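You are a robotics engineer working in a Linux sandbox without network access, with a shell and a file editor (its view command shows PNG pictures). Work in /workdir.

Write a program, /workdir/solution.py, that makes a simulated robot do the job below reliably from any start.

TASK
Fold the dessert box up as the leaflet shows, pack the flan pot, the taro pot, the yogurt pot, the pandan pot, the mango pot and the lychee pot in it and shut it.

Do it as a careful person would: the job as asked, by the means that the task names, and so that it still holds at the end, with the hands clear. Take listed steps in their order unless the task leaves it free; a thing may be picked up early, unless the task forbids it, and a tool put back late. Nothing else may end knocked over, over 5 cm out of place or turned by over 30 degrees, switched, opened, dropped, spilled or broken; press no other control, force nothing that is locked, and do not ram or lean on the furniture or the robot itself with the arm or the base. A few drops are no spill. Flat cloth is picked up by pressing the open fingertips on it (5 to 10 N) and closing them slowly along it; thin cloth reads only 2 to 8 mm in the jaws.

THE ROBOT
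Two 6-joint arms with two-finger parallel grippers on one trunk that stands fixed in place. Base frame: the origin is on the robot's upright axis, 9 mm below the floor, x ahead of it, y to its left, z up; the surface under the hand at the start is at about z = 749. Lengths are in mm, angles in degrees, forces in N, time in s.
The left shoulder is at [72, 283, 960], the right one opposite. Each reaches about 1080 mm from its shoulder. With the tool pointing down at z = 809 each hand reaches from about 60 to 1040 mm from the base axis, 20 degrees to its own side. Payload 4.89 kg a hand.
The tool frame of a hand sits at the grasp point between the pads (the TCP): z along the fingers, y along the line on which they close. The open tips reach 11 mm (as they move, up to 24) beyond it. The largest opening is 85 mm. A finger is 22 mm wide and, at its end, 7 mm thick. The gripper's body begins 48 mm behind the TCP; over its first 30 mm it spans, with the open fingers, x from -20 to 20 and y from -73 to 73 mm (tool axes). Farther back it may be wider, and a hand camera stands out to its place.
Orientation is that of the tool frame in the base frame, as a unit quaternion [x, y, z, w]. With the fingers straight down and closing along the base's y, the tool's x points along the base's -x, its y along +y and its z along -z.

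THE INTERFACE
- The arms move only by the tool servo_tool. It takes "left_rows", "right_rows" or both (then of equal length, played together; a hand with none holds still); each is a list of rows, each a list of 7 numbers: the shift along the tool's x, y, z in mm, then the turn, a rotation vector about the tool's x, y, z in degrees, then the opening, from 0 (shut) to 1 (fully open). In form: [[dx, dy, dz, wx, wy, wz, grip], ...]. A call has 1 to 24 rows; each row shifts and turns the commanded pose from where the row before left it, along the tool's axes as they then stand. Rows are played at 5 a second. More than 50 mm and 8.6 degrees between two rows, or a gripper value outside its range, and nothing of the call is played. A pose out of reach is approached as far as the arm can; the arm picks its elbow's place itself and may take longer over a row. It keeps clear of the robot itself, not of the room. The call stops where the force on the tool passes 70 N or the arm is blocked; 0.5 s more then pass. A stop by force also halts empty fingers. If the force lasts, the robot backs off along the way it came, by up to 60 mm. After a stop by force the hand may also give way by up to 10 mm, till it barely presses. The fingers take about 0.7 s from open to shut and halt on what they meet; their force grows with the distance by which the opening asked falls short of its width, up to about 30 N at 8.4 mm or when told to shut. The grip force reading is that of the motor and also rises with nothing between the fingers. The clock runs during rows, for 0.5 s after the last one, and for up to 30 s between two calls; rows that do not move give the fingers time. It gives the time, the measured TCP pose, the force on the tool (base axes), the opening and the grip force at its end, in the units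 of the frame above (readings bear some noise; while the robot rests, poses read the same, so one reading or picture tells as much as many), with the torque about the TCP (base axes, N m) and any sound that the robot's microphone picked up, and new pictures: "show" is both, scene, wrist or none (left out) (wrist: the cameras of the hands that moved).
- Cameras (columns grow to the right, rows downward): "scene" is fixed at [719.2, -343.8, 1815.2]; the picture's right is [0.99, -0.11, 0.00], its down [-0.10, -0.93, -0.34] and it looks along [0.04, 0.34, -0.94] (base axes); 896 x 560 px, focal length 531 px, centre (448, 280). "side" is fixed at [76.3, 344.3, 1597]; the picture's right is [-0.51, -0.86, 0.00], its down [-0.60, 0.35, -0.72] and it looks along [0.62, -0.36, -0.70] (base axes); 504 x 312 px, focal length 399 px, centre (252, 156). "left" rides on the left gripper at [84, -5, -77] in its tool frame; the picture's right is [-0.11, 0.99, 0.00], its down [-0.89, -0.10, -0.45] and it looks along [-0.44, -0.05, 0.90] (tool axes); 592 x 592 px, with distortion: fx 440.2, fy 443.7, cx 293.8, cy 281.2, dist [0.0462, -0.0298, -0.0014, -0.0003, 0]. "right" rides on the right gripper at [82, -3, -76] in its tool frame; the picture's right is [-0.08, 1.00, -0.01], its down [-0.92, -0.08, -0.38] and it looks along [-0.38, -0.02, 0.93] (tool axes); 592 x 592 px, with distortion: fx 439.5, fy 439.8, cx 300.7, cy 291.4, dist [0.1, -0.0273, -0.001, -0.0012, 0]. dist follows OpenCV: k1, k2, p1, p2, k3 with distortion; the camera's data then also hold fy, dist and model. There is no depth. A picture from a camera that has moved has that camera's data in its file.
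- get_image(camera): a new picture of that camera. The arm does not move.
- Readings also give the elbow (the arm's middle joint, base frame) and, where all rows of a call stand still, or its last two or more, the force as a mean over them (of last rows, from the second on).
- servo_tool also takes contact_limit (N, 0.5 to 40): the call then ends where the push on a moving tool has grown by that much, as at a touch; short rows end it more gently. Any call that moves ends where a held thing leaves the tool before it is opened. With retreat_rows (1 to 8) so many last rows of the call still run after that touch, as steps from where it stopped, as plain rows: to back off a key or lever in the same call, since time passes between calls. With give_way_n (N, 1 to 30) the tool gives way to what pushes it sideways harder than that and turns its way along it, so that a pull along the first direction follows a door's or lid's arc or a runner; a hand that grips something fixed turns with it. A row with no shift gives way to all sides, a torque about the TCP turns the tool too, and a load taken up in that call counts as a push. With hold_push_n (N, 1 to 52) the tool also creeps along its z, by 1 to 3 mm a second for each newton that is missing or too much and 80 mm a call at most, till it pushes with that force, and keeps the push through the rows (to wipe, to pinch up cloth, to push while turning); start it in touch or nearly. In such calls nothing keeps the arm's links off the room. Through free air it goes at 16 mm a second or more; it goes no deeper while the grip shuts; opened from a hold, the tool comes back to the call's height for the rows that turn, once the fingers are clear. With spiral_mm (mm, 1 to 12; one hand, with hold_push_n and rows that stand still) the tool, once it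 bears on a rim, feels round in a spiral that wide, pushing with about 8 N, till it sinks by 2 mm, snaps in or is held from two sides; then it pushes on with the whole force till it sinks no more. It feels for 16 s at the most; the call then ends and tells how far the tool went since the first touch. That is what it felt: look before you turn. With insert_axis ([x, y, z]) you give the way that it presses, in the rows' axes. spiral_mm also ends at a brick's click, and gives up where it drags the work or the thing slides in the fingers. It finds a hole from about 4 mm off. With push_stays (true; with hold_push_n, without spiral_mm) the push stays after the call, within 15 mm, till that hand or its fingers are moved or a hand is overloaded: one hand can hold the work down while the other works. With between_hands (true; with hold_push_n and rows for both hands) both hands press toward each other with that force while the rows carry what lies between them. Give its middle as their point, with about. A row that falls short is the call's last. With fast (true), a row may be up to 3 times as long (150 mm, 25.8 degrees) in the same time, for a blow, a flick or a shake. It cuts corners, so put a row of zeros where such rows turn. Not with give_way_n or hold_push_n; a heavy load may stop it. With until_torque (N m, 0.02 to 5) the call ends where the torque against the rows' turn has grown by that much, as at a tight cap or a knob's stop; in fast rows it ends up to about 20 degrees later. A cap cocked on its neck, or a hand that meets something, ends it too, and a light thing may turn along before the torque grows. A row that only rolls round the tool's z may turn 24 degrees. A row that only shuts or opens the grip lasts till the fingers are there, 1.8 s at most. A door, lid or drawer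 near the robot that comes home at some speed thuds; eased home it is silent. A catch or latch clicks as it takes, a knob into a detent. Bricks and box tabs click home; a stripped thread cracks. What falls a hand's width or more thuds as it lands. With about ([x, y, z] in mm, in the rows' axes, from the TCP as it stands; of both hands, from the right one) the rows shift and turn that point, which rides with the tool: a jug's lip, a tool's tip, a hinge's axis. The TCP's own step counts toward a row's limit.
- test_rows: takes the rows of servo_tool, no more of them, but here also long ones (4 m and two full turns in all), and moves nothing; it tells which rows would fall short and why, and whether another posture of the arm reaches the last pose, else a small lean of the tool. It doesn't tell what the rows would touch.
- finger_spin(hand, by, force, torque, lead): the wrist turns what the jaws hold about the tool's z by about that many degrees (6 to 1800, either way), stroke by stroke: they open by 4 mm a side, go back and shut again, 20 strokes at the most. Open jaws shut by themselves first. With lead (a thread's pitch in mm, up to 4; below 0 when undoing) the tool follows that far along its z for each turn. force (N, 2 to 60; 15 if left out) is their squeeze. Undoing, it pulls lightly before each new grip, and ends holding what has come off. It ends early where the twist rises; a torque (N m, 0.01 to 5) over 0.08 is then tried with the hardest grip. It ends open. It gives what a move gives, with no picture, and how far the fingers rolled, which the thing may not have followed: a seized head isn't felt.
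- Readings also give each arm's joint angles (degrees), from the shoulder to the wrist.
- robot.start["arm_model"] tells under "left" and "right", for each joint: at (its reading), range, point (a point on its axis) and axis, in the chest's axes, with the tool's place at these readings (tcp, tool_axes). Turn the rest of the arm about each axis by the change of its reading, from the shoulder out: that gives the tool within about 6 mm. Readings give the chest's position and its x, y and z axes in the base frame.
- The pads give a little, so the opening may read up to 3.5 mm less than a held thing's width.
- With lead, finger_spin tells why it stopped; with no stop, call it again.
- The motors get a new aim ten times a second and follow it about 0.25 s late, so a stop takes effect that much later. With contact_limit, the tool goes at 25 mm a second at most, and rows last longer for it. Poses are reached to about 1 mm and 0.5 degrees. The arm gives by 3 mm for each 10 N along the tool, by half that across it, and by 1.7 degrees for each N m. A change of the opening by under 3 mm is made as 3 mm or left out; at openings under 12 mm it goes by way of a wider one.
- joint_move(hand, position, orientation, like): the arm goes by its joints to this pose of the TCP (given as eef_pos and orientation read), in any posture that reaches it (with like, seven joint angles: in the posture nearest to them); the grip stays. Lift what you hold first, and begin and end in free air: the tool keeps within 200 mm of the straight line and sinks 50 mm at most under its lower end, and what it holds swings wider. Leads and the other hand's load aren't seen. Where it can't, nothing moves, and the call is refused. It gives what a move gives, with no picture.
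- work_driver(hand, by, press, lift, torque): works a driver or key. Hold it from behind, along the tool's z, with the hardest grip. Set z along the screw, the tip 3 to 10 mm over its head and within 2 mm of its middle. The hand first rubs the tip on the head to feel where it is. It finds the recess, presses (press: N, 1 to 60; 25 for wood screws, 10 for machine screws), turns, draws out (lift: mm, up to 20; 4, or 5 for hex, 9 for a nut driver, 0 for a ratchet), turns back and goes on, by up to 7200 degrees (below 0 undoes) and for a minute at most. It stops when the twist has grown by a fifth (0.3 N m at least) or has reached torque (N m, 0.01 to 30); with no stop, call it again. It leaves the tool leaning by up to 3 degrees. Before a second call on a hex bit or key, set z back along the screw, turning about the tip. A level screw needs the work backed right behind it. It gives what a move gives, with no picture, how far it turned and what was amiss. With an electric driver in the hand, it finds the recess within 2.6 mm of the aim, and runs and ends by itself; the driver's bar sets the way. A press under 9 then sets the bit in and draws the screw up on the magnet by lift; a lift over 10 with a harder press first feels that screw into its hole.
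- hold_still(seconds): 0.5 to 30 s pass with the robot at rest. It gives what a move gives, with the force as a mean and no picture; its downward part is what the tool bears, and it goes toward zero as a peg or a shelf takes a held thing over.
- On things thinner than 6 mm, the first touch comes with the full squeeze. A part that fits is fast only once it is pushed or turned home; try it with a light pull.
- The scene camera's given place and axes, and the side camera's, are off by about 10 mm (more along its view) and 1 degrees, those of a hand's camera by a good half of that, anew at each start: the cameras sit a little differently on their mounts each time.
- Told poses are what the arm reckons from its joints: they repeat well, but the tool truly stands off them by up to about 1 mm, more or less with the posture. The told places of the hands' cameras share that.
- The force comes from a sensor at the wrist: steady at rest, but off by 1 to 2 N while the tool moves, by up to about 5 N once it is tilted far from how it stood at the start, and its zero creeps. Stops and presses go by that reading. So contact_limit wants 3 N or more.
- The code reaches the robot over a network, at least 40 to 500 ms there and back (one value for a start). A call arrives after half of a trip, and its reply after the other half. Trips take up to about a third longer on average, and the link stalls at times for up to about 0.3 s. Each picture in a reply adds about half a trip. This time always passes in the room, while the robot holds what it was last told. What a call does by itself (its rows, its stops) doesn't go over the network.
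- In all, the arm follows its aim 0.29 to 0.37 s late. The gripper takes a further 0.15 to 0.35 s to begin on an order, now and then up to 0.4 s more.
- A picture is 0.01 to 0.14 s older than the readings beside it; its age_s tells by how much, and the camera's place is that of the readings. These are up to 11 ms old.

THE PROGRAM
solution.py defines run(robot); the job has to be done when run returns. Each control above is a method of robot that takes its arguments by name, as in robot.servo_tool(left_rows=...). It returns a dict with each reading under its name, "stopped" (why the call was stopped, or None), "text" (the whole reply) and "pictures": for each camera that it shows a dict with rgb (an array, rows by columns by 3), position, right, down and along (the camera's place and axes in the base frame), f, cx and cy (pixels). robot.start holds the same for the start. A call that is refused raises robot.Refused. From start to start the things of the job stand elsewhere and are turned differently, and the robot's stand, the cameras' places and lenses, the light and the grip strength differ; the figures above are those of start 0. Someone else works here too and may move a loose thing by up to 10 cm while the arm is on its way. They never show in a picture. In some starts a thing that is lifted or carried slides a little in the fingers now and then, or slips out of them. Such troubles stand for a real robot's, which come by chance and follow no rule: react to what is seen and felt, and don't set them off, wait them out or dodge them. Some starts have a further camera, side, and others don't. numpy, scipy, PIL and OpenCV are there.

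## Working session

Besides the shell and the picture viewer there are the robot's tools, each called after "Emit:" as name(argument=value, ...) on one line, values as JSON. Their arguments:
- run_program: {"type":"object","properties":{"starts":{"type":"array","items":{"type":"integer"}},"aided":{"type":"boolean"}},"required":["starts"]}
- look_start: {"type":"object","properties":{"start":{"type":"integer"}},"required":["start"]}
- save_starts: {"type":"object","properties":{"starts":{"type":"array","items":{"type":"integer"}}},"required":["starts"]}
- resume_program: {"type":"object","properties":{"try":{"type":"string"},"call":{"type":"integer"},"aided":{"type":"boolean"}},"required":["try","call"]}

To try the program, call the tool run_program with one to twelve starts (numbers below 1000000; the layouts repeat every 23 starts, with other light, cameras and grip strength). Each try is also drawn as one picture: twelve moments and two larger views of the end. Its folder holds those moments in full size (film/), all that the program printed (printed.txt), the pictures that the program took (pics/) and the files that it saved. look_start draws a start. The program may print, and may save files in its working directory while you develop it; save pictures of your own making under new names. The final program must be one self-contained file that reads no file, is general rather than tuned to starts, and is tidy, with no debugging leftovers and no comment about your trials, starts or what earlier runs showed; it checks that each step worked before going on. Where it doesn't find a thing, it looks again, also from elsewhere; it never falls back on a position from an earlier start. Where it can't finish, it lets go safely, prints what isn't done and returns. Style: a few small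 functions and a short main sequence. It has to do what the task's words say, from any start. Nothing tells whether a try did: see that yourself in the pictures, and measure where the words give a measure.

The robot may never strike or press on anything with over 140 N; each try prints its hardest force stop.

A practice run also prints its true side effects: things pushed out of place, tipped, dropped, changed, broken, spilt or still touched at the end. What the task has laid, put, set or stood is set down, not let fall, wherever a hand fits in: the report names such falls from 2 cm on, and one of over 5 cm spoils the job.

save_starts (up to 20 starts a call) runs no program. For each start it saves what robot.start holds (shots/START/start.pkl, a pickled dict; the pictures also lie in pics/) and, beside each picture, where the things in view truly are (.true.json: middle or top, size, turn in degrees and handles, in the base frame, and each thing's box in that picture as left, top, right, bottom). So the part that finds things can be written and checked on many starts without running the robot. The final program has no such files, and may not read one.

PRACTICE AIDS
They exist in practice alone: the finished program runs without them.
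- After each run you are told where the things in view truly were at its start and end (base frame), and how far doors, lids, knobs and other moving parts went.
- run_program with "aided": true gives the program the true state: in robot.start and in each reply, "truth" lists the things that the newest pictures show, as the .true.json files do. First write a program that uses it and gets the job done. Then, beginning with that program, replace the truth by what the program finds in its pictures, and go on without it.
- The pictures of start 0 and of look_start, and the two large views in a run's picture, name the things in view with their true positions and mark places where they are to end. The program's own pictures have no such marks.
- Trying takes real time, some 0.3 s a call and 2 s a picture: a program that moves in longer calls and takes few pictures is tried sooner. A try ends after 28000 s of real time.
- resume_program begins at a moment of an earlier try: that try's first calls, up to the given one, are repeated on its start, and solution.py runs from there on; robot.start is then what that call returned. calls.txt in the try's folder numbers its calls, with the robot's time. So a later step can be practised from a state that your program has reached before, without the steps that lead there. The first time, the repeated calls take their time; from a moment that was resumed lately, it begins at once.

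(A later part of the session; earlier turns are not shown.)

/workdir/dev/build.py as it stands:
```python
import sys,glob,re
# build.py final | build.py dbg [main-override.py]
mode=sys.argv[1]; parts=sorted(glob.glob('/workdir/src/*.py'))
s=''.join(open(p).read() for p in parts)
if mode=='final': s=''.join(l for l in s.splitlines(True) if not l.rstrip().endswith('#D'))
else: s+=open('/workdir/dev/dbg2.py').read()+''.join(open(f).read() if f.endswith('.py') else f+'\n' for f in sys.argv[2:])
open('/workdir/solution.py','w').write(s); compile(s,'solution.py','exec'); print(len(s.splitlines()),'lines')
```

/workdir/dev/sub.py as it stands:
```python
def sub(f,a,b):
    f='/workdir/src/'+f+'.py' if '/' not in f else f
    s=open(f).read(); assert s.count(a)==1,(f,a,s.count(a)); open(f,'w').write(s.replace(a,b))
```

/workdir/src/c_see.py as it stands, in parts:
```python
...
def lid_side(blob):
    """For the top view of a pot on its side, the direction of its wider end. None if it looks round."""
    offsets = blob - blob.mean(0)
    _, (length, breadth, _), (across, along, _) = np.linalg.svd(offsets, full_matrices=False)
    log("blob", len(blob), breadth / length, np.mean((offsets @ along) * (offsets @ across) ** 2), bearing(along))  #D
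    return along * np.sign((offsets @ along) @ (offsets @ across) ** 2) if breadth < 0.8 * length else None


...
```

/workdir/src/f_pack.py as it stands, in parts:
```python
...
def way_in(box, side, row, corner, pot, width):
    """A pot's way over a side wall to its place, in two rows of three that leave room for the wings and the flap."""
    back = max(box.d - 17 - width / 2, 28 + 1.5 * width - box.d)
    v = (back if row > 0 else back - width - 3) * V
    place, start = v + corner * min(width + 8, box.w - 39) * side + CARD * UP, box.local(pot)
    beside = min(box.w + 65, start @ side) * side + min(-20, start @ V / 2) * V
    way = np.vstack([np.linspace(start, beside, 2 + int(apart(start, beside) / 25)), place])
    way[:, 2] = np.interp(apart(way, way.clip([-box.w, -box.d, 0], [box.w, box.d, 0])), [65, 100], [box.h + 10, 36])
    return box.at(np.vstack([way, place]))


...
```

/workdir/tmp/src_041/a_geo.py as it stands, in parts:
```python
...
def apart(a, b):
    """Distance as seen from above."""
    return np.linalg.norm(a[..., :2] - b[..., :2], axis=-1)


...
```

```bash
cd /workdir && for d in runs/044_*; do echo == $d; grep -E "TIPP|blob|LYING|AFTER|>>" $d/log.txt | cut -c1-130; done
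```

```text
== runs/044_start14
#45 t78 TIPPED ('taro pot', [723.0, 49.0, 754.0], 82) lid should be -155.00
blob 339 0.66 185.38 -153.16
#55 t95 LYING [723.9  49.1 730.7] -153.16 True 46.60 13.30
blob 483 1.00 4.27 -69.56
#69 t112 AFTER ('taro pot', [722.0, 44.0, 744.0], 0) [722.2  43.6 730.7]
#84 t143 TIPPED ('pandan pot', [715.0, -612.0, 754.0], 82) lid should be 50.00
blob 323 0.67 -300.21 -129.27
#95 t164 LYING [ 713.4 -613.4  730.7] 50.73 True 47.40 13.40
blob 485 1.00 1.28 0.00
#110 t185 AFTER ('pandan pot', [710.0, -616.0, 744.0], 0) [ 710.1 -616.2  730.7]
#123 t213 TIPPED ('lychee pot', [686.0, -524.0, 754.0], 82) lid should be -30.00
blob 320 0.63 -273.53 156.81
#134 t238 LYING [ 686.  -522.3  730.7] -23.19 True 46.60 11.20
blob 407 0.80 359.11 172.58
#149 t269 LYING [ 684.7 -529.9  730.7] 172.58 True 46.60 13.50
blob 484 1.00 8.60 -166.08
#163 t288 AFTER ('lychee pot', [696.0, -509.0, 744.0], 0) [ 696.7 -509.   730.7]
== runs/044_start20
#46 t87 TIPPED ('flan pot', [752.0, 490.0, 769.0], 82) lid should be 170.00
blob 252 0.54 159.14 169.96
#56 t108 LYING [749.9 490.  747. ] 169.96 True 46.80 19.80
blob 447 0.99 -3.10 -168.63
#71 t129 AFTER ('flan pot', [760.0, 479.0, 760.0], 0) [759.8 479.9 747. ]
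#84 t157 TIPPED ('mango pot', [681.0, 444.0, 769.0], 82) lid should be 60.00
blob 305 0.65 -219.40 -118.49
#95 t180 LYING [679.8 443.1 747. ] 61.51 True 44.70 13.90
blob 450 0.98 6.93 -139.83
#110 t206 AFTER ('mango pot', [680.0, 438.0, 760.0], 0) [679.4 438.4 747. ]
#124 t236 TIPPED ('lychee pot', [825.0, -282.0, 769.0], 82) lid should be 120.00
blob 314 0.71 164.03 118.88
#134 t254 LYING [ 826.1 -282.4  747. ] 118.88 True 44.70 14.50
blob 437 1.00 -0.00 -177.77
#148 t271 AFTER ('lychee pot', [823.0, -275.0, 760.0], 0) [ 823.8 -275.2  747. ]
== runs/044_start22
#44 t76 TIPPED ('flan pot', [717.0, 376.0, 756.0], 81) lid should be -175.00
blob 300 0.53 173.55 -177.53
#54 t95 LYING [714.1 376.8 733.9] -177.53 True 50.40 33.40
blob 517 1.00 -0.00 90.00
#68 t113 AFTER ('flan pot', [718.0, 361.0, 745.0], 0) [718.  361.4 733.9]
#83 t144 TIPPED ('mango pot', [778.0, -436.0, 756.0], 81) lid should be 50.00
blob 311 0.58 247.00 49.06
#94 t164 LYING [ 777.3 -437.6  733.9] 49.06 True 47.20 17.40
blob 509 0.98 0.00 135.00
#109 t185 AFTER ('mango pot', [784.0, -420.0, 745.0], 0) [ 784.5 -420.6  733.9]
#122 t208 TIPPED ('lychee pot', [647.0, -210.0, 756.0], 81) lid should be -135.00
blob 346 0.66 -213.61 44.81
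#133 t230 LYING [ 648.3 -209.3  733.9] -135.19 True 47.20 17.70
blob 469 0.89 -167.90 -157.07
#148 t249 AFTER ('lychee pot', [647.0, -205.0, 745.0], 0) [ 646.  -206.1  733.9]
```

```bash
cd /workdir && python3 - <<'E'
exec(open('dev/sub.py').read())
sub('c_see','breadth < 0.8 * length','breadth < 0.77 * length')
sub('f_pack','''    way = np.vstack([np.linspace(start, beside, 2 + int(apart(start, beside) / 25)), place])
''','''    way = np.vstack([np.linspace(a, b, 2 + int(apart(a, b) / 25)) for a, b in ((start, beside), (beside, place))])
''')
E
python3 dev/build.py dbg
```

```text
1204 lines
```

Emit:
run_program(starts=[19,55,56,57,58,60,62,63,64,66,67,68], aided=true)

```text
start 19: the program ran to its end; ended at 1062 s after 426 calls; force stops 0; side effects: none; picture: runs/045_start19/film.png
truly, at the start (base frame, mm): dessert box middle [782.0, 355.0, 743.0], turned 141.0 degrees; flan pot middle [669.0, -38.0, 754.0], turned -72.0 degrees; dessert box inside top [781.0, 354.0, 744.0], turned 141.0 degrees; taro pot middle [890.0, -47.0, 754.0], turned 21.0 degrees; yogurt pot middle [729.0, 632.0, 754.0], turned -55.0 degrees; pandan pot middle [836.0, 660.0, 754.0], turned 135.0 degrees; mango pot middle [1046.0, 450.0, 754.0], turned -168.0 degrees; lychee pot middle [728.0, -89.0, 754.0], turned 76.0 degrees; dessert box right back ear middle [621.0, 352.0, 743.0], turned to 0.0 degrees (shut 90.0, open 0.0); dessert box right lid wing middle [560.0, 261.0, 743.0], turned to 0.0 degrees (shut 90.0, open 0.0); dessert box lid flap middle [586.0, 117.0, 743.0], turned to 0.0 degrees (shut 90.0, open 0.0); dessert box right side middle [687.0, 434.0, 743.0], turned to 0.0 degrees (shut 90.0, open 0.0); dessert box left lid wing middle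 [732.0, 119.0, 743.0], turned to 0.0 degrees (shut 90.0, open 0.0); dessert box lid middle [649.0, 193.0, 743.0], turned to -0.0 degrees (shut 90.0, open 0.0); dessert box back wall middle [714.0, 272.0, 743.0], turned to -0.0 degrees (shut 90.0, open 0.0); dessert box right front ear middle [754.0, 514.0, 743.0], turned to -0.0 degrees (shut 90.0, open 0.0)
truly, at the end (base frame, mm): dessert box middle [701.0, 107.0, 743.0], turned 82.0 degrees; flan pot middle [654.0, 58.0, 757.0], turned -69.0 degrees; dessert box inside top [699.0, 108.0, 744.0], turned 82.0 degrees; taro pot middle [662.0, 113.0, 757.0], turned 14.0 degrees; yogurt pot middle [670.0, 170.0, 757.0], turned 77.0 degrees; pandan pot middle [722.0, 161.0, 757.0], turned 131.0 degrees; mango pot middle [714.0, 106.0, 757.0], turned -178.0 degrees; lychee pot middle [707.0, 51.0, 757.0], turned 68.0 degrees; dessert box right back ear middle [634.0, 182.0, 771.0], turned to 89.9 degrees (shut 90.0, open 0.0); dessert box right side middle [713.0, 201.0, 771.0], turned to 90.5 degrees (shut 90.0, open 0.0); dessert box right lid wing middle [708.0, 194.0, 775.0], turned to 99.4 degrees (shut 90.0, open 0.0); dessert box back wall middle [621.0, 118.0, 771.0], turned to 87.9 degrees (shut 90.0, open 0.0); dessert box lid middle [694.0, 108.0, 797.0], turned to 93.9 degrees (shut 90.0, open 0.0)
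truly, parts that move: dessert box right back ear turns from 90 (shut) to 0 (open) degrees: 0 at the start, -75 to 172 on the way, 89.9 at the end; dessert box right lid wing turns from 90 (shut) to 0 (open) degrees: 0 at the start, 0 to 168.4 on the way, 99.4 at the end; dessert box lid flap turns from 90 (shut) to 0 (open) degrees: 0 at the start, -1.1 to 106.9 on the way, 86 at the end; dessert box right side turns from 90 (shut) to 0 (open) degrees: 0 at the start, 0 to 160 on the way, 90.5 at the end; dessert box left lid wing turns from 90 (shut) to 0 (open) degrees: 0 at the start, 0 to 165.7 on the way, 97.9 at the end; dessert box lid turns from 90 (shut) to 0 (open) degrees: -0 at the start, -0.6 to 93.9 on the way, 93.9 at the end; dessert box back wall turns from 90 (shut) to 0 (open) degrees: -0 at the start, -0 to 90.5 on the way, 87.9 at the end; dessert box right front ear turns from 90 (shut) to 0 (open) degrees: -0 at the start, -75.1 to 172 on the way, 89.6 at the end
Not done: shut the lid (the lid did not stay down).

start 55: the program ran to its end; ended at 1021 s after 406 calls; force stops 0; side effects: none; picture: runs/045_start55/film.png
truly, at the start (base frame, mm): dessert box middle [759.0, 36.0, 740.0], turned -168.0 degrees; flan pot middle [1024.0, 144.0, 749.0], turned 68.0 degrees; dessert box inside top [760.0, 34.0, 741.0], turned -168.0 degrees; taro pot middle [798.0, 301.0, 749.0], turned -170.0 degrees; yogurt pot middle [997.0, 246.0, 749.0], turned 138.0 degrees; pandan pot middle [754.0, -338.0, 749.0], turned 14.0 degrees; mango pot middle [739.0, -410.0, 749.0], turned -19.0 degrees; lychee pot middle [763.0, -521.0, 749.0], turned 128.0 degrees; dessert box right front ear middle [606.0, 112.0, 740.0],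 turned to -0.0 degrees (shut 90.0, open 0.0); dessert box inner wall middle [722.0, 208.0, 740.0], turned to -0.0 degrees (shut 90.0, open 0.0); dessert box wall top middle [729.0, 176.0, 740.0], turned to -0.0 degrees (shut 90.0, open 0.0); dessert box front wall middle [736.0, 143.0, 740.0], turned to -0.0 degrees (shut 90.0, open 0.0); dessert box right side middle [629.0, 8.0, 740.0], turned to 0.0 degrees (shut 90.0, open 0.0); dessert box right lid wing middle [686.0, -202.0, 740.0], turned to 0.0 degrees (shut 90.0, open 0.0); dessert box lid flap middle [825.0, -270.0, 740.0], turned to -0.0 degrees (shut 90.0, open 0.0); dessert box right back ear middle [651.0, -95.0, 740.0], turned to 0.0 degrees (shut 90.0, open 0.0)
truly, at the end (base frame, mm): dessert box middle [665.0, -38.0, 740.0], turned 86.0 degrees; flan pot middle [681.0, 13.0, 752.0], turned 85.0 degrees; dessert box inside top [663.0, -38.0, 741.0], turned 86.0 degrees; taro pot middle [678.0, -40.0, 752.0], turned -169.0 degrees; yogurt pot middle [630.0, 17.0, 752.0], turned -168.0 degrees; pandan pot middle [629.0, -36.0, 752.0], turned 11.0 degrees; mango pot middle [621.0, -87.0, 752.0], turned -18.0 degrees; lychee pot middle [671.0, -91.0, 752.0], turned 129.0 degrees; dessert box left side middle [658.0, -141.0, 770.0], turned to 90.5 degrees (shut 90.0, open 0.0); dessert box left lid wing middle [654.0, -134.0, 773.0], turned to 94.9 degrees (shut 90.0, open 0.0); dessert box left back ear middle [585.0, -107.0, 770.0], turned to 91.0 degrees (shut 90.0, open 0.0)
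truly, parts that move: dessert box right front ear turns from 90 (shut) to 0 (open) degrees: -0 at the start, -73.9 to 172 on the way, 89.6 at the end; dessert box inner wall turns from 90 (shut) to 0 (open) degrees: -0 at the start, -0 to 102.6 on the way, 91.2 at the end; dessert box wall top turns from 90 (shut) to 0 (open) degrees: -0 at the start, -0 to 98.4 on the way, 88.1 at the end; dessert box front wall turns from 90 (shut) to 0 (open) degrees: -0 at the start, -0.3 to 90.9 on the way, 89.5 at the end; dessert box right side turns from 90 (shut) to 0 (open) degrees: 0 at the start, 0 to 159.7 on the way, 90.4 at the end; dessert box right lid wing turns from 90 (shut) to 0 (open) degrees: 0 at the start, 0 to 166 on the way, 97.7 at the end; dessert box lid flap turns from 90 (shut) to 0 (open) degrees: -0 at the start, -1.3 to 109.3 on the way, 85.4 at the end; dessert box right back ear turns from 90 (shut) to 0 (open) degrees: 0 at the start, -73.6 to 172 on the way, 90.8 at the end

start 56: the program ran to its end; ended at 901 s after 403 calls; force stops 0; side effects: none; picture: runs/045_start56/film.png
truly, at the start (base frame, mm): dessert box middle [769.0, -149.0, 738.0], turned -158.0 degrees; flan pot middle [607.0, -624.0, 748.0], turned 92.0 degrees; dessert box inside top [770.0, -151.0, 739.0], turned -158.0 degrees; taro pot middle [928.0, -476.0, 748.0], turned -148.0 degrees; yogurt pot middle [671.0, -476.0, 748.0], turned 21.0 degrees; pandan pot middle [1030.0, 162.0, 748.0], turned -51.0 degrees; mango pot middle [822.0, 188.0, 748.0], turned -121.0 degrees; lychee pot middle [776.0, 263.0, 748.0], turned 32.0 degrees; dessert box right lid wing middle [741.0, -387.0, 738.0], turned to 0.0 degrees (shut 90.0, open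 0.0); dessert box right back ear middle [692.0, -294.0, 738.0], turned to 0.0 degrees (shut 90.0, open 0.0); dessert box right side middle [652.0, -196.0, 738.0], turned to 0.0 degrees (shut 90.0, open 0.0); dessert box inner wall middle [707.0, 5.0, 738.0], turned to -0.0 degrees (shut 90.0, open 0.0); dessert box lid middle [847.0, -341.0, 738.0], turned to 0.0 degrees (shut 90.0, open 0.0); dessert box back wall middle [809.0, -247.0, 738.0], turned to -0.0 degrees (shut 90.0, open 0.0); dessert box wall top middle [718.0, -23.0, 738.0], turned to -0.0 degrees (shut 90.0, open 0.0); dessert box lid flap middle [883.0, -430.0, 738.0], turned to 0.0 degrees (shut 90.0, open 0.0)
truly, at the end (base frame, mm): dessert box middle [694.0, -112.0, 738.0], turned 75.0 degrees; flan pot middle [656.0, -103.0, 751.0], turned 93.0 degrees; dessert box inside top [692.0, -112.0, 739.0], turned 75.0 degrees; taro pot middle [688.0, -164.0, 751.0], turned -153.0 degrees; yogurt pot middle [640.0, -149.0, 751.0], turned 20.0 degrees; pandan pot middle [718.0, -63.0, 751.0], turned -48.0 degrees; mango pot middle [704.0, -116.0, 751.0], turned -137.0 degrees; lychee pot middle [667.0, -49.0, 751.0], turned 32.0 degrees; dessert box left side middle [668.0, -208.0, 764.0], turned to 90.4 degrees (shut 90.0, open 0.0); dessert box left lid wing middle [666.0, -200.0, 768.0], turned to 98.4 degrees (shut 90.0, open 0.0); dessert box left back ear middle [602.0, -161.0, 764.0], turned to 89.8 degrees (shut 90.0, open 0.0); dessert box left front ear middle [749.0, -199.0, 764.0], turned to 89.6 degrees (shut 90.0, open 0.0); dessert box lid middle [687.0, -110.0, 788.0], turned to 94.1 degrees (shut 90.0, open 0.0)
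truly, parts that move: dessert box right lid wing turns from 90 (shut) to 0 (open) degrees: 0 at the start, 0 to 165.4 on the way, 96.4 at the end; dessert box right back ear turns from 90 (shut) to 0 (open) degrees: 0 at the start, -76.3 to 172 on the way, 89.8 at the end; dessert box right side turns from 90 (shut) to 0 (open) degrees: 0 at the start, 0 to 160.3 on the way, 90.5 at the end; dessert box inner wall turns from 90 (shut) to 0 (open) degrees: -0 at the start, -0 to 103.1 on the way, 91.4 at the end; dessert box lid turns from 90 (shut) to 0 (open) degrees: 0 at the start, -0.5 to 94.1 on the way, 94.1 at the end; dessert box back wall turns from 90 (shut) to 0 (open) degrees: -0 at the start, -0.2 to 90.5 on the way, 87.8 at the end; dessert box wall top turns from 90 (shut) to 0 (open) degrees: -0 at the start, -0 to 98.1 on the way, 87.9 at the end; dessert box lid flap turns from 90 (shut) to 0 (open) degrees: 0 at the start, -0.5 to 107.3 on the way, 85.7 at the end

start 57: the program ran to its end; ended at 971 s after 405 calls; force stops 0; side effects: none; picture: runs/045_start57/film.png
truly, at the start (base frame, mm): dessert box middle [820.0, 108.0, 733.0], turned 159.0 degrees; flan pot middle [705.0, 389.0, 743.0], turned -157.0 degrees; dessert box inside top [819.0, 106.0, 735.0], turned 159.0 degrees; taro pot middle [631.0, 299.0, 743.0], turned -35.0 degrees; yogurt pot middle [1018.0, -241.0, 743.0], turned -7.0 degrees; pandan pot middle [1013.0, -443.0, 743.0], turned 46.0 degrees; mango pot middle [819.0, -362.0, 743.0], turned 61.0 degrees; lychee pot middle [855.0, 405.0, 743.0], turned -16.0 degrees; dessert box right front ear middle [740.0, 255.0, 733.0], turned to -0.0 degrees (shut 90.0, open 0.0); dessert box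 right side middle [701.0, 155.0, 733.0], turned to 0.0 degrees (shut 90.0, open 0.0); dessert box front wall middle [860.0, 211.0, 733.0], turned to -0.0 degrees (shut 90.0, open 0.0); dessert box wall top middle [872.0, 242.0, 733.0], turned to -0.0 degrees (shut 90.0, open 0.0); dessert box right back ear middle [662.0, 55.0, 733.0], turned to 0.0 degrees (shut 90.0, open 0.0); dessert box inner wall middle [884.0, 272.0, 733.0], turned to -0.0 degrees (shut 90.0, open 0.0)
truly, at the end (base frame, mm): dessert box middle [701.0, -25.0, 733.0], turned 93.0 degrees; flan pot middle [711.0, -26.0, 746.0], turned -161.0 degrees; dessert box inside top [699.0, -25.0, 735.0], turned 93.0 degrees; taro pot middle [706.0, 28.0, 746.0], turned -4.0 degrees; yogurt pot middle [709.0, -77.0, 746.0], turned -20.0 degrees; pandan pot middle [660.0, -25.0, 746.0], turned 14.0 degrees; mango pot middle [658.0, -80.0, 746.0], turned 93.0 degrees; lychee pot middle [656.0, 26.0, 746.0], turned -8.0 degrees
truly, parts that move: dessert box right front ear turns from 90 (shut) to 0 (open) degrees: -0 at the start, -71.1 to 172 on the way, 89.6 at the end; dessert box right side turns from 90 (shut) to 0 (open) degrees: 0 at the start, 0 to 158.8 on the way, 90.3 at the end; dessert box front wall turns from 90 (shut) to 0 (open) degrees: -0 at the start, -0.2 to 90.2 on the way, 89.5 at the end; dessert box wall top turns from 90 (shut) to 0 (open) degrees: -0 at the start, -0 to 97.6 on the way, 89.9 at the end; dessert box right back ear turns from 90 (shut) to 0 (open) degrees: 0 at the start, -71.1 to 172 on the way, 89.5 at the end; dessert box inner wall turns from 90 (shut) to 0 (open) degrees: -0 at the start, -0 to 103.8 on the way, 89.4 at the end; dessert box left lid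 wing turns from 90 (shut) to 0 (open) degrees: 0 at the start, 0 to 165.3 on the way, 97 at the end; dessert box lid flap turns from 90 (shut) to 0 (open) degrees: 0 at the start, -1.2 to 106.9 on the way, 86.1 at the end

start 58: the program ran to its end; ended at 916 s after 393 calls; force stops 0; side effects: none; picture: runs/045_start58/film.png
truly, at the start (base frame, mm): dessert box middle [760.0, 3.0, 743.0], turned -151.0 degrees; flan pot middle [766.0, 347.0, 754.0], turned -74.0 degrees; dessert box inside top [760.0, 2.0, 744.0], turned -151.0 degrees; taro pot middle [904.0, -407.0, 754.0], turned -57.0 degrees; yogurt pot middle [703.0, -388.0, 754.0], turned 38.0 degrees; pandan pot middle [647.0, 279.0, 754.0], turned -15.0 degrees; mango pot middle [980.0, 210.0, 754.0], turned -3.0 degrees; lychee pot middle [1027.0, -334.0, 754.0], turned 140.0 degrees; dessert box right lid wing middle [753.0, -226.0, 743.0], turned to 0.0 degrees (shut 90.0, open 0.0); dessert box right front ear middle [599.0, 32.0, 743.0], turned to -0.0 degrees (shut 90.0, open 0.0); dessert box inner wall middle [684.0, 140.0, 743.0], turned to -0.0 degrees (shut 90.0, open 0.0); dessert box wall top middle [698.0, 116.0, 743.0], turned to -0.0 degrees (shut 90.0, open 0.0); dessert box right back ear middle [696.0, -145.0, 743.0], turned to 0.0 degrees (shut 90.0, open 0.0); dessert box front wall middle [711.0, 91.0, 743.0], turned to -0.0 degrees (shut 90.0, open 0.0); dessert box lid flap middle [897.0, -247.0, 743.0], turned to 0.0 degrees (shut 90.0, open 0.0); dessert box right side middle [648.0, -58.0, 743.0], turned to 0.0 degrees (shut 90.0, open 0.0)
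truly, at the end (base frame, mm): dessert box middle [690.0, -62.0, 743.0], turned 97.0 degrees; flan pot middle [649.0, -13.0, 757.0], turned -71.0 degrees; dessert box inside top [689.0, -62.0, 744.0], turned 97.0 degrees; taro pot middle [662.0, -121.0, 757.0], turned -85.0 degrees; yogurt pot middle [712.0, -115.0, 757.0], turned 30.0 degrees; pandan pot middle [708.0, -62.0, 757.0], turned -13.0 degrees; mango pot middle [700.0, -8.0, 757.0], turned -1.0 degrees; lychee pot middle [657.0, -67.0, 757.0], turned 140.0 degrees; dessert box left back ear middle [628.0, -145.0, 768.0], turned to 89.5 degrees (shut 90.0, open 0.0); dessert box left side middle [703.0, -163.0, 768.0], turned to 90.7 degrees (shut 90.0, open 0.0); dessert box left lid wing middle [697.0, -157.0, 771.0], turned to 99.5 degrees (shut 90.0, open 0.0)
truly, parts that move: dessert box right lid wing turns from 90 (shut) to 0 (open) degrees: 0 at the start, 0 to 169.5 on the way, 98.7 at the end; dessert box right front ear turns from 90 (shut) to 0 (open) degrees: -0 at the start, -78 to 172 on the way, 89.6 at the end; dessert box inner wall turns from 90 (shut) to 0 (open) degrees: -0 at the start, -0 to 109 on the way, 91.9 at the end; dessert box wall top turns from 90 (shut) to 0 (open) degrees: -0 at the start, -0 to 98.4 on the way, 87.3 at the end; dessert box right back ear turns from 90 (shut) to 0 (open) degrees: 0 at the start, -78.2 to 172 on the way, 89.5 at the end; dessert box front wall turns from 90 (shut) to 0 (open) degrees: -0 at the start, -0.9 to 90.7 on the way, 89.4 at the end; dessert box lid flap turns from 90 (shut) to 0 (open) degrees: 0 at the start, -1.2 to 114.3 on the way, 84.7 at the end; dessert box right side turns from 90 (shut) to 0 (open) degrees: 0 at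 the start, 0 to 160.7 on the way, 90.6 at the end

start 60: the program ran to its end; ended at 192 s after 97 calls; force stops 0; side effects: none; picture: runs/045_start60/film.png
truly, at the start (base frame, mm): dessert box middle [824.0, -179.0, 732.0], turned 140.0 degrees; flan pot middle [848.0, 38.0, 744.0], turned 116.0 degrees; dessert box inside top [823.0, -180.0, 734.0], turned 140.0 degrees; taro pot middle [723.0, 49.0, 744.0], turned -121.0 degrees; yogurt pot middle [857.0, -574.0, 744.0], turned -102.0 degrees; pandan pot middle [714.0, -612.0, 744.0], turned 4.0 degrees; mango pot middle [972.0, 4.0, 744.0], turned 39.0 degrees; lychee pot middle [685.0, -525.0, 744.0], turned 78.0 degrees; dessert box lid flap middle [638.0, -397.0, 732.0], turned to 0.0 degrees (shut 90.0, open 0.0); dessert box left lid wing middle [786.0, -408.0, 732.0], turned to 0.0 degrees (shut 90.0, open 0.0); dessert box lid middle [697.0, -328.0, 732.0], turned to -0.0 degrees (shut 90.0, open 0.0); dessert box right lid wing middle [603.0, -253.0, 732.0], turned to 0.0 degrees (shut 90.0, open 0.0); dessert box back wall middle [759.0, -255.0, 732.0], turned to -0.0 degrees (shut 90.0, open 0.0); dessert box left back ear middle [859.0, -340.0, 732.0], turned to 0.0 degrees (shut 90.0, open 0.0); dessert box right side middle [724.0, -94.0, 732.0], turned to 0.0 degrees (shut 90.0, open 0.0); dessert box right front ear middle [790.0, -16.0, 732.0], turned to -0.0 degrees (shut 90.0, open 0.0)
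truly, at the end (base frame, mm): dessert box middle [755.0, -17.0, 732.0], turned 143.0 degrees; flan pot middle [819.0, 313.0, 744.0], turned 134.0 degrees; dessert box inside top [754.0, -18.0, 734.0], turned 143.0 degrees; taro pot middle [740.0, 258.0, 744.0], turned -120.0 degrees; yogurt pot middle [857.0, -574.0, 744.0], turned -102.0 degrees; pandan pot middle [714.0, -612.0, 744.0], turned 4.0 degrees; mango pot middle [858.0, 235.0, 744.0], turned 51.0 degrees; lychee pot middle [685.0, -525.0, 744.0], turned 78.0 degrees; dessert box lid flap middle [583.0, -246.0, 732.0], turned to 0.0 degrees (shut 90.0, open 0.0); dessert box left lid wing middle [731.0, -248.0, 732.0], turned to 0.0 degrees (shut 90.0, open 0.0); dessert box lid middle [637.0, -173.0, 732.0], turned to 0.0 degrees (shut 90.0, open 0.0)
truly, parts that move: dessert box lid flap turns from 90 (shut) to 0 (open) degrees: 0 at the start, 0 to 0 on the way, 0 at the end; dessert box left lid wing turns from 90 (shut) to 0 (open) degrees: 0 at the start, 0 to 0 on the way, 0 at the end; dessert box lid turns from 90 (shut) to 0 (open) degrees: -0 at the start, -0 to -0 on the way, 0 at the end; dessert box right lid wing turns from 90 (shut) to 0 (open) degrees: 0 at the start, 0 to 0 on the way, -0 at the end; dessert box back wall turns from 90 (shut) to 0 (open) degrees: -0 at the start, -0 to -0 on the way, -0 at the end; dessert box left back ear turns from 90 (shut) to 0 (open) degrees: 0 at the start, 0 to 0 on the way, 0 at the end; dessert box right side turns from 90 (shut) to 0 (open) degrees: 0 at the start, 0 to 0 on the way, 0 at the end; dessert box right front ear turns from 90 (shut) to 0 (open) degrees: -0 at the start, -0 to -0 on the way, 0 at the end
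Not done: fold the box, pack the pots, shut the lid (the right hand did not get to its place).

start 62: the program ran to its end; ended at 852 s after 353 calls; force stops 0; side effects: lychee pot was let fall 3 cm into its place; picture: runs/045_start62/film.png
truly, at the start (base frame, mm): dessert box middle [747.0, -94.0, 734.0], turned -161.0 degrees; flan pot middle [605.0, -422.0, 745.0], turned 167.0 degrees; dessert box inside top [748.0, -96.0, 735.0], turned -161.0 degrees; taro pot middle [889.0, 205.0, 745.0], turned 21.0 degrees; yogurt pot middle [734.0, -516.0, 745.0], turned -179.0 degrees; pandan pot middle [940.0, -431.0, 745.0], turned -54.0 degrees; mango pot middle [919.0, 66.0, 745.0], turned -117.0 degrees; lychee pot middle [776.0, 153.0, 745.0], turned -161.0 degrees; dessert box inner wall middle [693.0, 63.0, 734.0], turned to -0.0 degrees (shut 90.0, open 0.0); dessert box right lid wing middle [717.0, -330.0, 734.0], turned to 0.0 degrees (shut 90.0, open 0.0); dessert box wall top middle [702.0, 35.0, 734.0], turned to -0.0 degrees (shut 90.0, open 0.0); dessert box right back ear middle [672.0, -233.0, 734.0], turned to 0.0 degrees (shut 90.0, open 0.0); dessert box front wall middle [712.0, 7.0, 734.0], turned to -0.0 degrees (shut 90.0, open 0.0); dessert box left front ear middle [823.0, 43.0, 734.0], turned to -0.0 degrees (shut 90.0, open 0.0); dessert box lid middle [816.0, -292.0, 734.0], turned to 0.0 degrees (shut 90.0, open 0.0); dessert box right front ear middle [603.0, -34.0, 734.0], turned to -0.0 degrees (shut 90.0, open 0.0)
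truly, at the end (base frame, mm): dessert box middle [672.0, -90.0, 734.0], turned 80.0 degrees; flan pot middle [632.0, -85.0, 748.0], turned 167.0 degrees; dessert box inside top [670.0, -90.0, 735.0], turned 80.0 degrees; taro pot middle [689.0, -41.0, 748.0], turned 21.0 degrees; yogurt pot middle [671.0, -144.0, 748.0], turned -180.0 degrees; pandan pot middle [618.0, -135.0, 748.0], turned -89.0 degrees; mango pot middle [681.0, -95.0, 748.0], turned -121.0 degrees; lychee pot middle [641.0, -31.0, 748.0], turned -153.0 degrees; dessert box left lid wing middle [478.0, -139.0, 821.0], turned to 98.0 degrees (shut 90.0, open 0.0); dessert box left side middle [655.0, -179.0, 761.0], turned to 90.5 degrees (shut 90.0, open 0.0)
truly, parts that move: dessert box inner wall turns from 90 (shut) to 0 (open) degrees: -0 at the start, -0 to 105.7 on the way, 89.6 at the end; dessert box right lid wing turns from 90 (shut) to 0 (open) degrees: 0 at the start, 0 to 166.2 on the way, 97.4 at the end; dessert box wall top turns from 90 (shut) to 0 (open) degrees: -0 at the start, -0 to 98.3 on the way, 89.6 at the end; dessert box right back ear turns from 90 (shut) to 0 (open) degrees: 0 at the start, -76.6 to 172 on the way, 99.4 at the end; dessert box front wall turns from 90 (shut) to 0 (open) degrees: -0 at the start, -0.6 to 90.6 on the way, 89.5 at the end; dessert box left front ear turns from 90 (shut) to 0 (open) degrees: -0 at the start, -76.5 to 172 on the way, 89.6 at the end; dessert box lid turns from 90 (shut) to 0 (open) degrees: 0 at the start, -0.6 to 0 on the way, -0.4 at the end; dessert box right front ear turns from 90 (shut) to 0 (open) degrees: -0 at the start, -76.7 to 172 on the way, 89.6 at the end
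Not done: pack the pots, shut the lid (a pot did not get down to its place).

start 63: the program ran to its end; ended at 871 s after 409 calls; force stops 0; side effects: none; picture: runs/045_start63/film.png
truly, at the start (base frame, mm): dessert box middle [790.0, 76.0, 747.0], turned 161.0 degrees; flan pot middle [1067.0, 394.0, 756.0], turned 13.0 degrees; dessert box inside top [789.0, 74.0, 748.0], turned 161.0 degrees; taro pot middle [721.0, -320.0, 756.0], turned -130.0 degrees; yogurt pot middle [922.0, 417.0, 756.0], turned 25.0 degrees; pandan pot middle [750.0, 382.0, 756.0], turned -35.0 degrees; mango pot middle [840.0, -314.0, 756.0], turned 169.0 degrees; lychee pot middle [997.0, -287.0, 756.0], turned -131.0 degrees; dessert box lid flap middle [696.0, -192.0, 747.0], turned to 0.0 degrees (shut 90.0, open 0.0); dessert box right front ear middle [699.0, 213.0, 747.0], turned to -0.0 degrees (shut 90.0, open 0.0); dessert box inner wall middle [843.0, 228.0, 747.0], turned to -0.0 degrees (shut 90.0, open 0.0); dessert box lid middle [726.0, -107.0, 747.0], turned to -0.0 degrees (shut 90.0, open 0.0); dessert box wall top middle [833.0, 199.0, 747.0], turned to -0.0 degrees (shut 90.0, open 0.0); dessert box left lid wing middle [838.0, -150.0, 747.0], turned to 0.0 degrees (shut 90.0, open 0.0); dessert box front wall middle [823.0, 170.0, 747.0], turned to -0.0 degrees (shut 90.0, open 0.0); dessert box right lid wing middle [611.0, -71.0, 747.0], turned to 0.0 degrees (shut 90.0, open 0.0)
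truly, at the end (base frame, mm): dessert box middle [722.0, 20.0, 747.0], turned 93.0 degrees; flan pot middle [746.0, 23.0, 759.0], turned -18.0 degrees; dessert box inside top [721.0, 20.0, 748.0], turned 93.0 degrees; taro pot middle [693.0, -37.0, 759.0], turned -133.0 degrees; yogurt pot middle [688.0, 76.0, 759.0], turned 53.0 degrees; pandan pot middle [741.0, 79.0, 759.0], turned -35.0 degrees; mango pot middle [748.0, -36.0, 759.0], turned 167.0 degrees; lychee pot middle [693.0, 18.0, 759.0], turned -143.0 degrees
truly, parts that move: dessert box lid flap turns from 90 (shut) to 0 (open) degrees: 0 at the start, -0.6 to 107.6 on the way, 85.2 at the end; dessert box right front ear turns from 90 (shut) to 0 (open) degrees: -0 at the start, -77.4 to 172 on the way, 89.6 at the end; dessert box inner wall turns from 90 (shut) to 0 (open) degrees: -0 at the start, -0 to 105.6 on the way, 92.9 at the end; dessert box lid turns from 90 (shut) to 0 (open) degrees: -0 at the start, -0.1 to 94.5 on the way, 94.5 at the end; dessert box wall top turns from 90 (shut) to 0 (open) degrees: -0 at the start, -0 to 98.6 on the way, 86.4 at the end; dessert box left lid wing turns from 90 (shut) to 0 (open) degrees: 0 at the start, 0 to 166.1 on the way, 95.9 at the end; dessert box front wall turns from 90 (shut) to 0 (open) degrees: -0 at the start, -0.2 to 90.7 on the way, 89.5 at the end; dessert box right lid wing turns from 90 (shut) to 0 (open) degrees: 0 at the start, 0 to 160.8 on the way, 92.9 at the end

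start 64: the program ran to its end; ended at 927 s after 414 calls; force stops 0; side effects: none; picture: runs/045_start64/film.png
truly, at the start (base frame, mm): dessert box middle [782.0, 43.0, 740.0], turned -163.0 degrees; flan pot middle [664.0, -397.0, 750.0], turned 167.0 degrees; dessert box inside top [782.0, 41.0, 742.0], turned -163.0 degrees; taro pot middle [749.0, 408.0, 750.0], turned 13.0 degrees; yogurt pot middle [977.0, -420.0, 750.0], turned -146.0 degrees; pandan pot middle [918.0, 249.0, 750.0], turned 143.0 degrees; mango pot middle [702.0, -296.0, 750.0], turned -9.0 degrees; lychee pot middle [914.0, 380.0, 750.0], turned -174.0 degrees; dessert box inner wall middle [734.0, 196.0, 740.0], turned to -0.0 degrees (shut 90.0, open 0.0); dessert box wall top middle [742.0, 169.0, 740.0], turned to -0.0 degrees (shut 90.0, open 0.0); dessert box front wall middle [751.0, 141.0, 740.0], turned to -0.0 degrees (shut 90.0, open 0.0); dessert box right front ear middle [633.0, 105.0, 740.0], turned to -0.0 degrees (shut 90.0, open 0.0); dessert box left front ear middle [868.0, 179.0, 740.0], turned to -0.0 degrees (shut 90.0, open 0.0); dessert box right back ear middle [695.0, -92.0, 740.0], turned to 0.0 degrees (shut 90.0, open 0.0); dessert box right lid wing middle [736.0, -185.0, 740.0], turned to 0.0 degrees (shut 90.0, open 0.0); dessert box right side middle [664.0, 6.0, 740.0], turned to 0.0 degrees (shut 90.0, open 0.0)
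truly, at the end (base frame, mm): dessert box middle [741.0, 25.0, 740.0], turned 86.0 degrees; flan pot middle [704.0, 26.0, 753.0], turned 3.0 degrees; taro pot middle [707.0, 83.0, 753.0], turned 13.0 degrees; yogurt pot middle [751.0, -32.0, 753.0], turned -145.0 degrees; pandan pot middle [758.0, 77.0, 753.0], turned 149.0 degrees; mango pot middle [699.0, -26.0, 753.0], turned -9.0 degrees; lychee pot middle [754.0, 23.0, 753.0], turned -173.0 degrees
truly, parts that move: dessert box inner wall turns from 90 (shut) to 0 (open) degrees: -0 at the start, -0 to 108.9 on the way, 88.9 at the end; dessert box wall top turns from 90 (shut) to 0 (open) degrees: -0 at the start, -0 to 98.7 on the way, 90.3 at the end; dessert box front wall turns from 90 (shut) to 0 (open) degrees: -0 at the start, -0.6 to 90.6 on the way, 89.4 at the end; dessert box right front ear turns from 90 (shut) to 0 (open) degrees: -0 at the start, -77.8 to 172 on the way, 89.6 at the end; dessert box left front ear turns from 90 (shut) to 0 (open) degrees: -0 at the start, -76.8 to 172 on the way, 89.6 at the end; dessert box right back ear turns from 90 (shut) to 0 (open) degrees: 0 at the start, -77.7 to 172 on the way, 89.5 at the end; dessert box right lid wing turns from 90 (shut) to 0 (open) degrees: 0 at the start, 0 to 168.5 on the way, 98.2 at the end; dessert box right side turns from 90 (shut) to 0 (open) degrees: 0 at the start, 0 to 160.6 on the way, 90.6 at the end

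start 66: the program ran to its end; ended at 985 s after 411 calls; force stops 0; side effects: none; picture: runs/045_start66/film.png
truly, at the start (base frame, mm): dessert box middle [790.0, 172.0, 749.0], turned -165.0 degrees; flan pot middle [752.0, 487.0, 760.0], turned -136.0 degrees; dessert box inside top [790.0, 170.0, 750.0], turned -165.0 degrees; taro pot middle [940.0, -260.0, 760.0], turned -91.0 degrees; yogurt pot middle [885.0, 589.0, 760.0], turned 122.0 degrees; pandan pot middle [836.0, -203.0, 760.0], turned 31.0 degrees; mango pot middle [681.0, 445.0, 760.0], turned -66.0 degrees; lychee pot middle [820.0, -285.0, 760.0], turned 161.0 degrees; dessert box right lid wing middle [728.0, -49.0, 749.0], turned to 0.0 degrees (shut 90.0, open 0.0); dessert box inner wall middle [749.0, 330.0, 749.0], turned to -0.0 degrees (shut 90.0, open 0.0); dessert box right back ear middle [692.0, 46.0, 749.0], turned to 0.0 degrees (shut 90.0, open 0.0); dessert box right front ear middle [643.0, 235.0, 749.0], turned to -0.0 degrees (shut 90.0, open 0.0); dessert box wall top middle [757.0, 299.0, 749.0], turned to -0.0 degrees (shut 90.0, open 0.0); dessert box front wall middle [765.0, 269.0, 749.0], turned to -0.0 degrees (shut 90.0, open 0.0); dessert box lid flap middle [861.0, -105.0, 749.0], turned to -0.0 degrees (shut 90.0, open 0.0); dessert box lid middle [838.0, -17.0, 749.0], turned to -0.0 degrees (shut 90.0, open 0.0)
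truly, at the end (base frame, mm): dessert box middle [727.0, 72.0, 749.0], turned 97.0 degrees; flan pot middle [739.0, 128.0, 763.0], turned -135.0 degrees; dessert box inside top [725.0, 72.0, 750.0], turned 97.0 degrees; taro pot middle [697.0, 12.0, 763.0], turned -126.0 degrees; yogurt pot middle [688.0, 121.0, 763.0], turned 154.0 degrees; pandan pot middle [693.0, 67.0, 763.0], turned -122.0 degrees; mango pot middle [746.0, 74.0, 763.0], turned -65.0 degrees; lychee pot middle [750.0, 19.0, 763.0], turned 159.0 degrees; dessert box right side middle [714.0, 168.0, 777.0], turned to 90.6 degrees (shut 90.0, open 0.0); dessert box right lid wing middle [711.0, 160.0, 781.0], turned to 98.5 degrees (shut 90.0, open 0.0); dessert box right back ear middle [650.0, 130.0, 777.0], turned to 89.5 degrees (shut 90.0, open 0.0)
truly, parts that move: dessert box right lid wing turns from 90 (shut) to 0 (open) degrees: 0 at the start, 0 to 168.4 on the way, 98.5 at the end; dessert box inner wall turns from 90 (shut) to 0 (open) degrees: -0 at the start, -0 to 104.3 on the way, 92 at the end; dessert box right back ear turns from 90 (shut) to 0 (open) degrees: 0 at the start, -70.4 to 172 on the way, 89.5 at the end; dessert box right front ear turns from 90 (shut) to 0 (open) degrees: -0 at the start, -70.8 to 172 on the way, 89.6 at the end; dessert box wall top turns from 90 (shut) to 0 (open) degrees: -0 at the start, -0 to 97.6 on the way, 87.3 at the end; dessert box front wall turns from 90 (shut) to 0 (open) degrees: -0 at the start, -0.2 to 90.4 on the way, 89.5 at the end; dessert box lid flap turns from 90 (shut) to 0 (open) degrees: -0 at the start, -0.7 to 107.2 on the way, 84.9 at the end; dessert box lid turns from 90 (shut) to 0 (open) degrees: -0 at the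 start, -0.2 to 94.9 on the way, 94.9 at the end

start 67: the program ran to its end; ended at 859 s after 382 calls; force stops 0; side effects: none; picture: runs/045_start67/film.png
truly, at the start (base frame, mm): dessert box middle [777.0, -45.0, 748.0], turned -26.0 degrees; flan pot middle [927.0, 326.0, 759.0], turned 126.0 degrees; dessert box inside top [778.0, -43.0, 750.0], turned -26.0 degrees; taro pot middle [790.0, -419.0, 759.0], turned 25.0 degrees; yogurt pot middle [818.0, 340.0, 759.0], turned 95.0 degrees; pandan pot middle [777.0, 454.0, 759.0], turned -136.0 degrees; mango pot middle [885.0, -342.0, 759.0], turned 175.0 degrees; lychee pot middle [610.0, -355.0, 759.0], turned 54.0 degrees; dessert box left lid wing middle [761.0, 184.0, 748.0], turned to 0.0 degrees (shut 90.0, open 0.0); dessert box left back ear middle [709.0, 99.0, 748.0], turned to 0.0 degrees (shut 90.0, open 0.0); dessert box lid middle [862.0, 132.0, 748.0], turned to 0.0 degrees (shut 90.0, open 0.0); dessert box left side middle [665.0, 9.0, 748.0], turned to 0.0 degrees (shut 90.0, open 0.0); dessert box lid flap middle [901.0, 214.0, 748.0], turned to 0.0 degrees (shut 90.0, open 0.0); dessert box back wall middle [821.0, 46.0, 748.0], turned to -0.0 degrees (shut 90.0, open 0.0); dessert box inner wall middle [708.0, -188.0, 748.0], turned to -0.0 degrees (shut 90.0, open 0.0); dessert box left front ear middle [622.0, -82.0, 748.0], turned to -0.0 degrees (shut 90.0, open 0.0)
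truly, at the end (base frame, mm): dessert box middle [676.0, 22.0, 748.0], turned 85.0 degrees; flan pot middle [649.0, 80.0, 762.0], turned 145.0 degrees; dessert box inside top [675.0, 22.0, 750.0], turned 85.0 degrees; taro pot middle [636.0, -32.0, 762.0], turned 24.0 degrees; yogurt pot middle [703.0, 76.0, 762.0], turned 117.0 degrees; pandan pot middle [696.0, 20.0, 762.0], turned -136.0 degrees; mango pot middle [690.0, -38.0, 762.0], turned 175.0 degrees; lychee pot middle [642.0, 25.0, 762.0], turned -101.0 degrees
truly, parts that move: dessert box left lid wing turns from 90 (shut) to 0 (open) degrees: 0 at the start, 0 to 169.6 on the way, 98.7 at the end; dessert box left back ear turns from 90 (shut) to 0 (open) degrees: 0 at the start, -75.7 to 172 on the way, 89.5 at the end; dessert box lid turns from 90 (shut) to 0 (open) degrees: 0 at the start, -0.2 to 94.9 on the way, 94.9 at the end; dessert box left side turns from 90 (shut) to 0 (open) degrees: 0 at the start, 0 to 160 on the way, 90.3 at the end; dessert box lid flap turns from 90 (shut) to 0 (open) degrees: 0 at the start, -0.5 to 108.4 on the way, 84.8 at the end; dessert box back wall turns from 90 (shut) to 0 (open) degrees: -0 at the start, -0 to 90.5 on the way, 87.8 at the end; dessert box inner wall turns from 90 (shut) to 0 (open) degrees: -0 at the start, -0 to 106.4 on the way, 91.5 at the end; dessert box left front ear turns from 90 (shut) to 0 (open) degrees: -0 at the start, -75.8 to 172 on the way, 89.6 at the end

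start 68: the program ran to its end; ended at 884 s after 360 calls; force stops 0; side effects: none; picture: runs/045_start68/film.png
truly, at the start (base frame, mm): dessert box middle [775.0, -52.0, 734.0], turned 20.0 degrees; flan pot middle [716.0, 369.0, 744.0], turned -157.0 degrees; dessert box inside top [775.0, -50.0, 736.0], turned 20.0 degrees; taro pot middle [978.0, -373.0, 744.0], turned -42.0 degrees; yogurt pot middle [961.0, 237.0, 744.0], turned -3.0 degrees; pandan pot middle [909.0, 387.0, 744.0], turned 176.0 degrees; mango pot middle [778.0, -434.0, 744.0], turned -55.0 degrees; lychee pot middle [648.0, -214.0, 744.0], turned -132.0 degrees; dessert box lid flap middle [677.0, 215.0, 734.0], turned to 0.0 degrees (shut 90.0, open 0.0); dessert box lid middle [708.0, 131.0, 734.0], turned to -0.0 degrees (shut 90.0, open 0.0); dessert box left front ear middle [692.0, -188.0, 734.0], turned to -0.0 degrees (shut 90.0, open 0.0); dessert box left lid wing middle [601.0, 95.0, 734.0], turned to 0.0 degrees (shut 90.0, open 0.0); dessert box right lid wing middle [814.0, 173.0, 734.0], turned to 0.0 degrees (shut 90.0, open 0.0); dessert box left side middle [658.0, -95.0, 734.0], turned to 0.0 degrees (shut 90.0, open 0.0); dessert box back wall middle [741.0, 42.0, 734.0], turned to -0.0 degrees (shut 90.0, open 0.0); dessert box left back ear middle [625.0, -2.0, 734.0], turned to 0.0 degrees (shut 90.0, open 0.0)
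truly, at the end (base frame, mm): dessert box middle [688.0, -3.0, 734.0], turned 89.0 degrees; flan pot middle [710.0, 54.0, 748.0], turned -158.0 degrees; dessert box inside top [686.0, -3.0, 736.0], turned 89.0 degrees; taro pot middle [655.0, -59.0, 748.0], turned -73.0 degrees; yogurt pot middle [710.0, -5.0, 748.0], turned -1.0 degrees; pandan pot middle [802.0, 323.0, 745.0], turned -151.0 degrees; mango pot middle [709.0, -62.0, 748.0], turned -56.0 degrees; lychee pot middle [655.0, -3.0, 748.0], turned 176.0 degrees; dessert box right lid wing middle [527.0, 90.0, 823.0], turned to 99.5 degrees (shut 90.0, open 0.0); dessert box left lid wing middle [523.0, -88.0, 823.0], turned to 99.8 degrees (shut 90.0, open 0.0)
truly, parts that move: dessert box lid flap turns from 90 (shut) to 0 (open) degrees: 0 at the start, -1.3 to 95.9 on the way, 54.3 at the end; dessert box lid turns from 90 (shut) to 0 (open) degrees: -0 at the start, -0 to 0.2 on the way, 0 at the end; dessert box left front ear turns from 90 (shut) to 0 (open) degrees: -0 at the start, -77.4 to 172 on the way, 89.6 at the end; dessert box left lid wing turns from 90 (shut) to 0 (open) degrees: 0 at the start, 0 to 169.8 on the way, 99.8 at the end; dessert box right lid wing turns from 90 (shut) to 0 (open) degrees: 0 at the start, 0 to 170.1 on the way, 99.5 at the end; dessert box left side turns from 90 (shut) to 0 (open) degrees: 0 at the start, 0 to 160.5 on the way, 90.5 at the end; dessert box back wall turns from 90 (shut) to 0 (open) degrees: -0 at the start, -0.2 to 82.5 on the way, 35.2 at the end; dessert box left back ear turns from 90 (shut) to 0 (open) degrees: 0 at the start, -76.9 to 172 on the way, 89.6 at the end
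Not done: pack the pots, shut the lid (not all the pots stand in the box).
```

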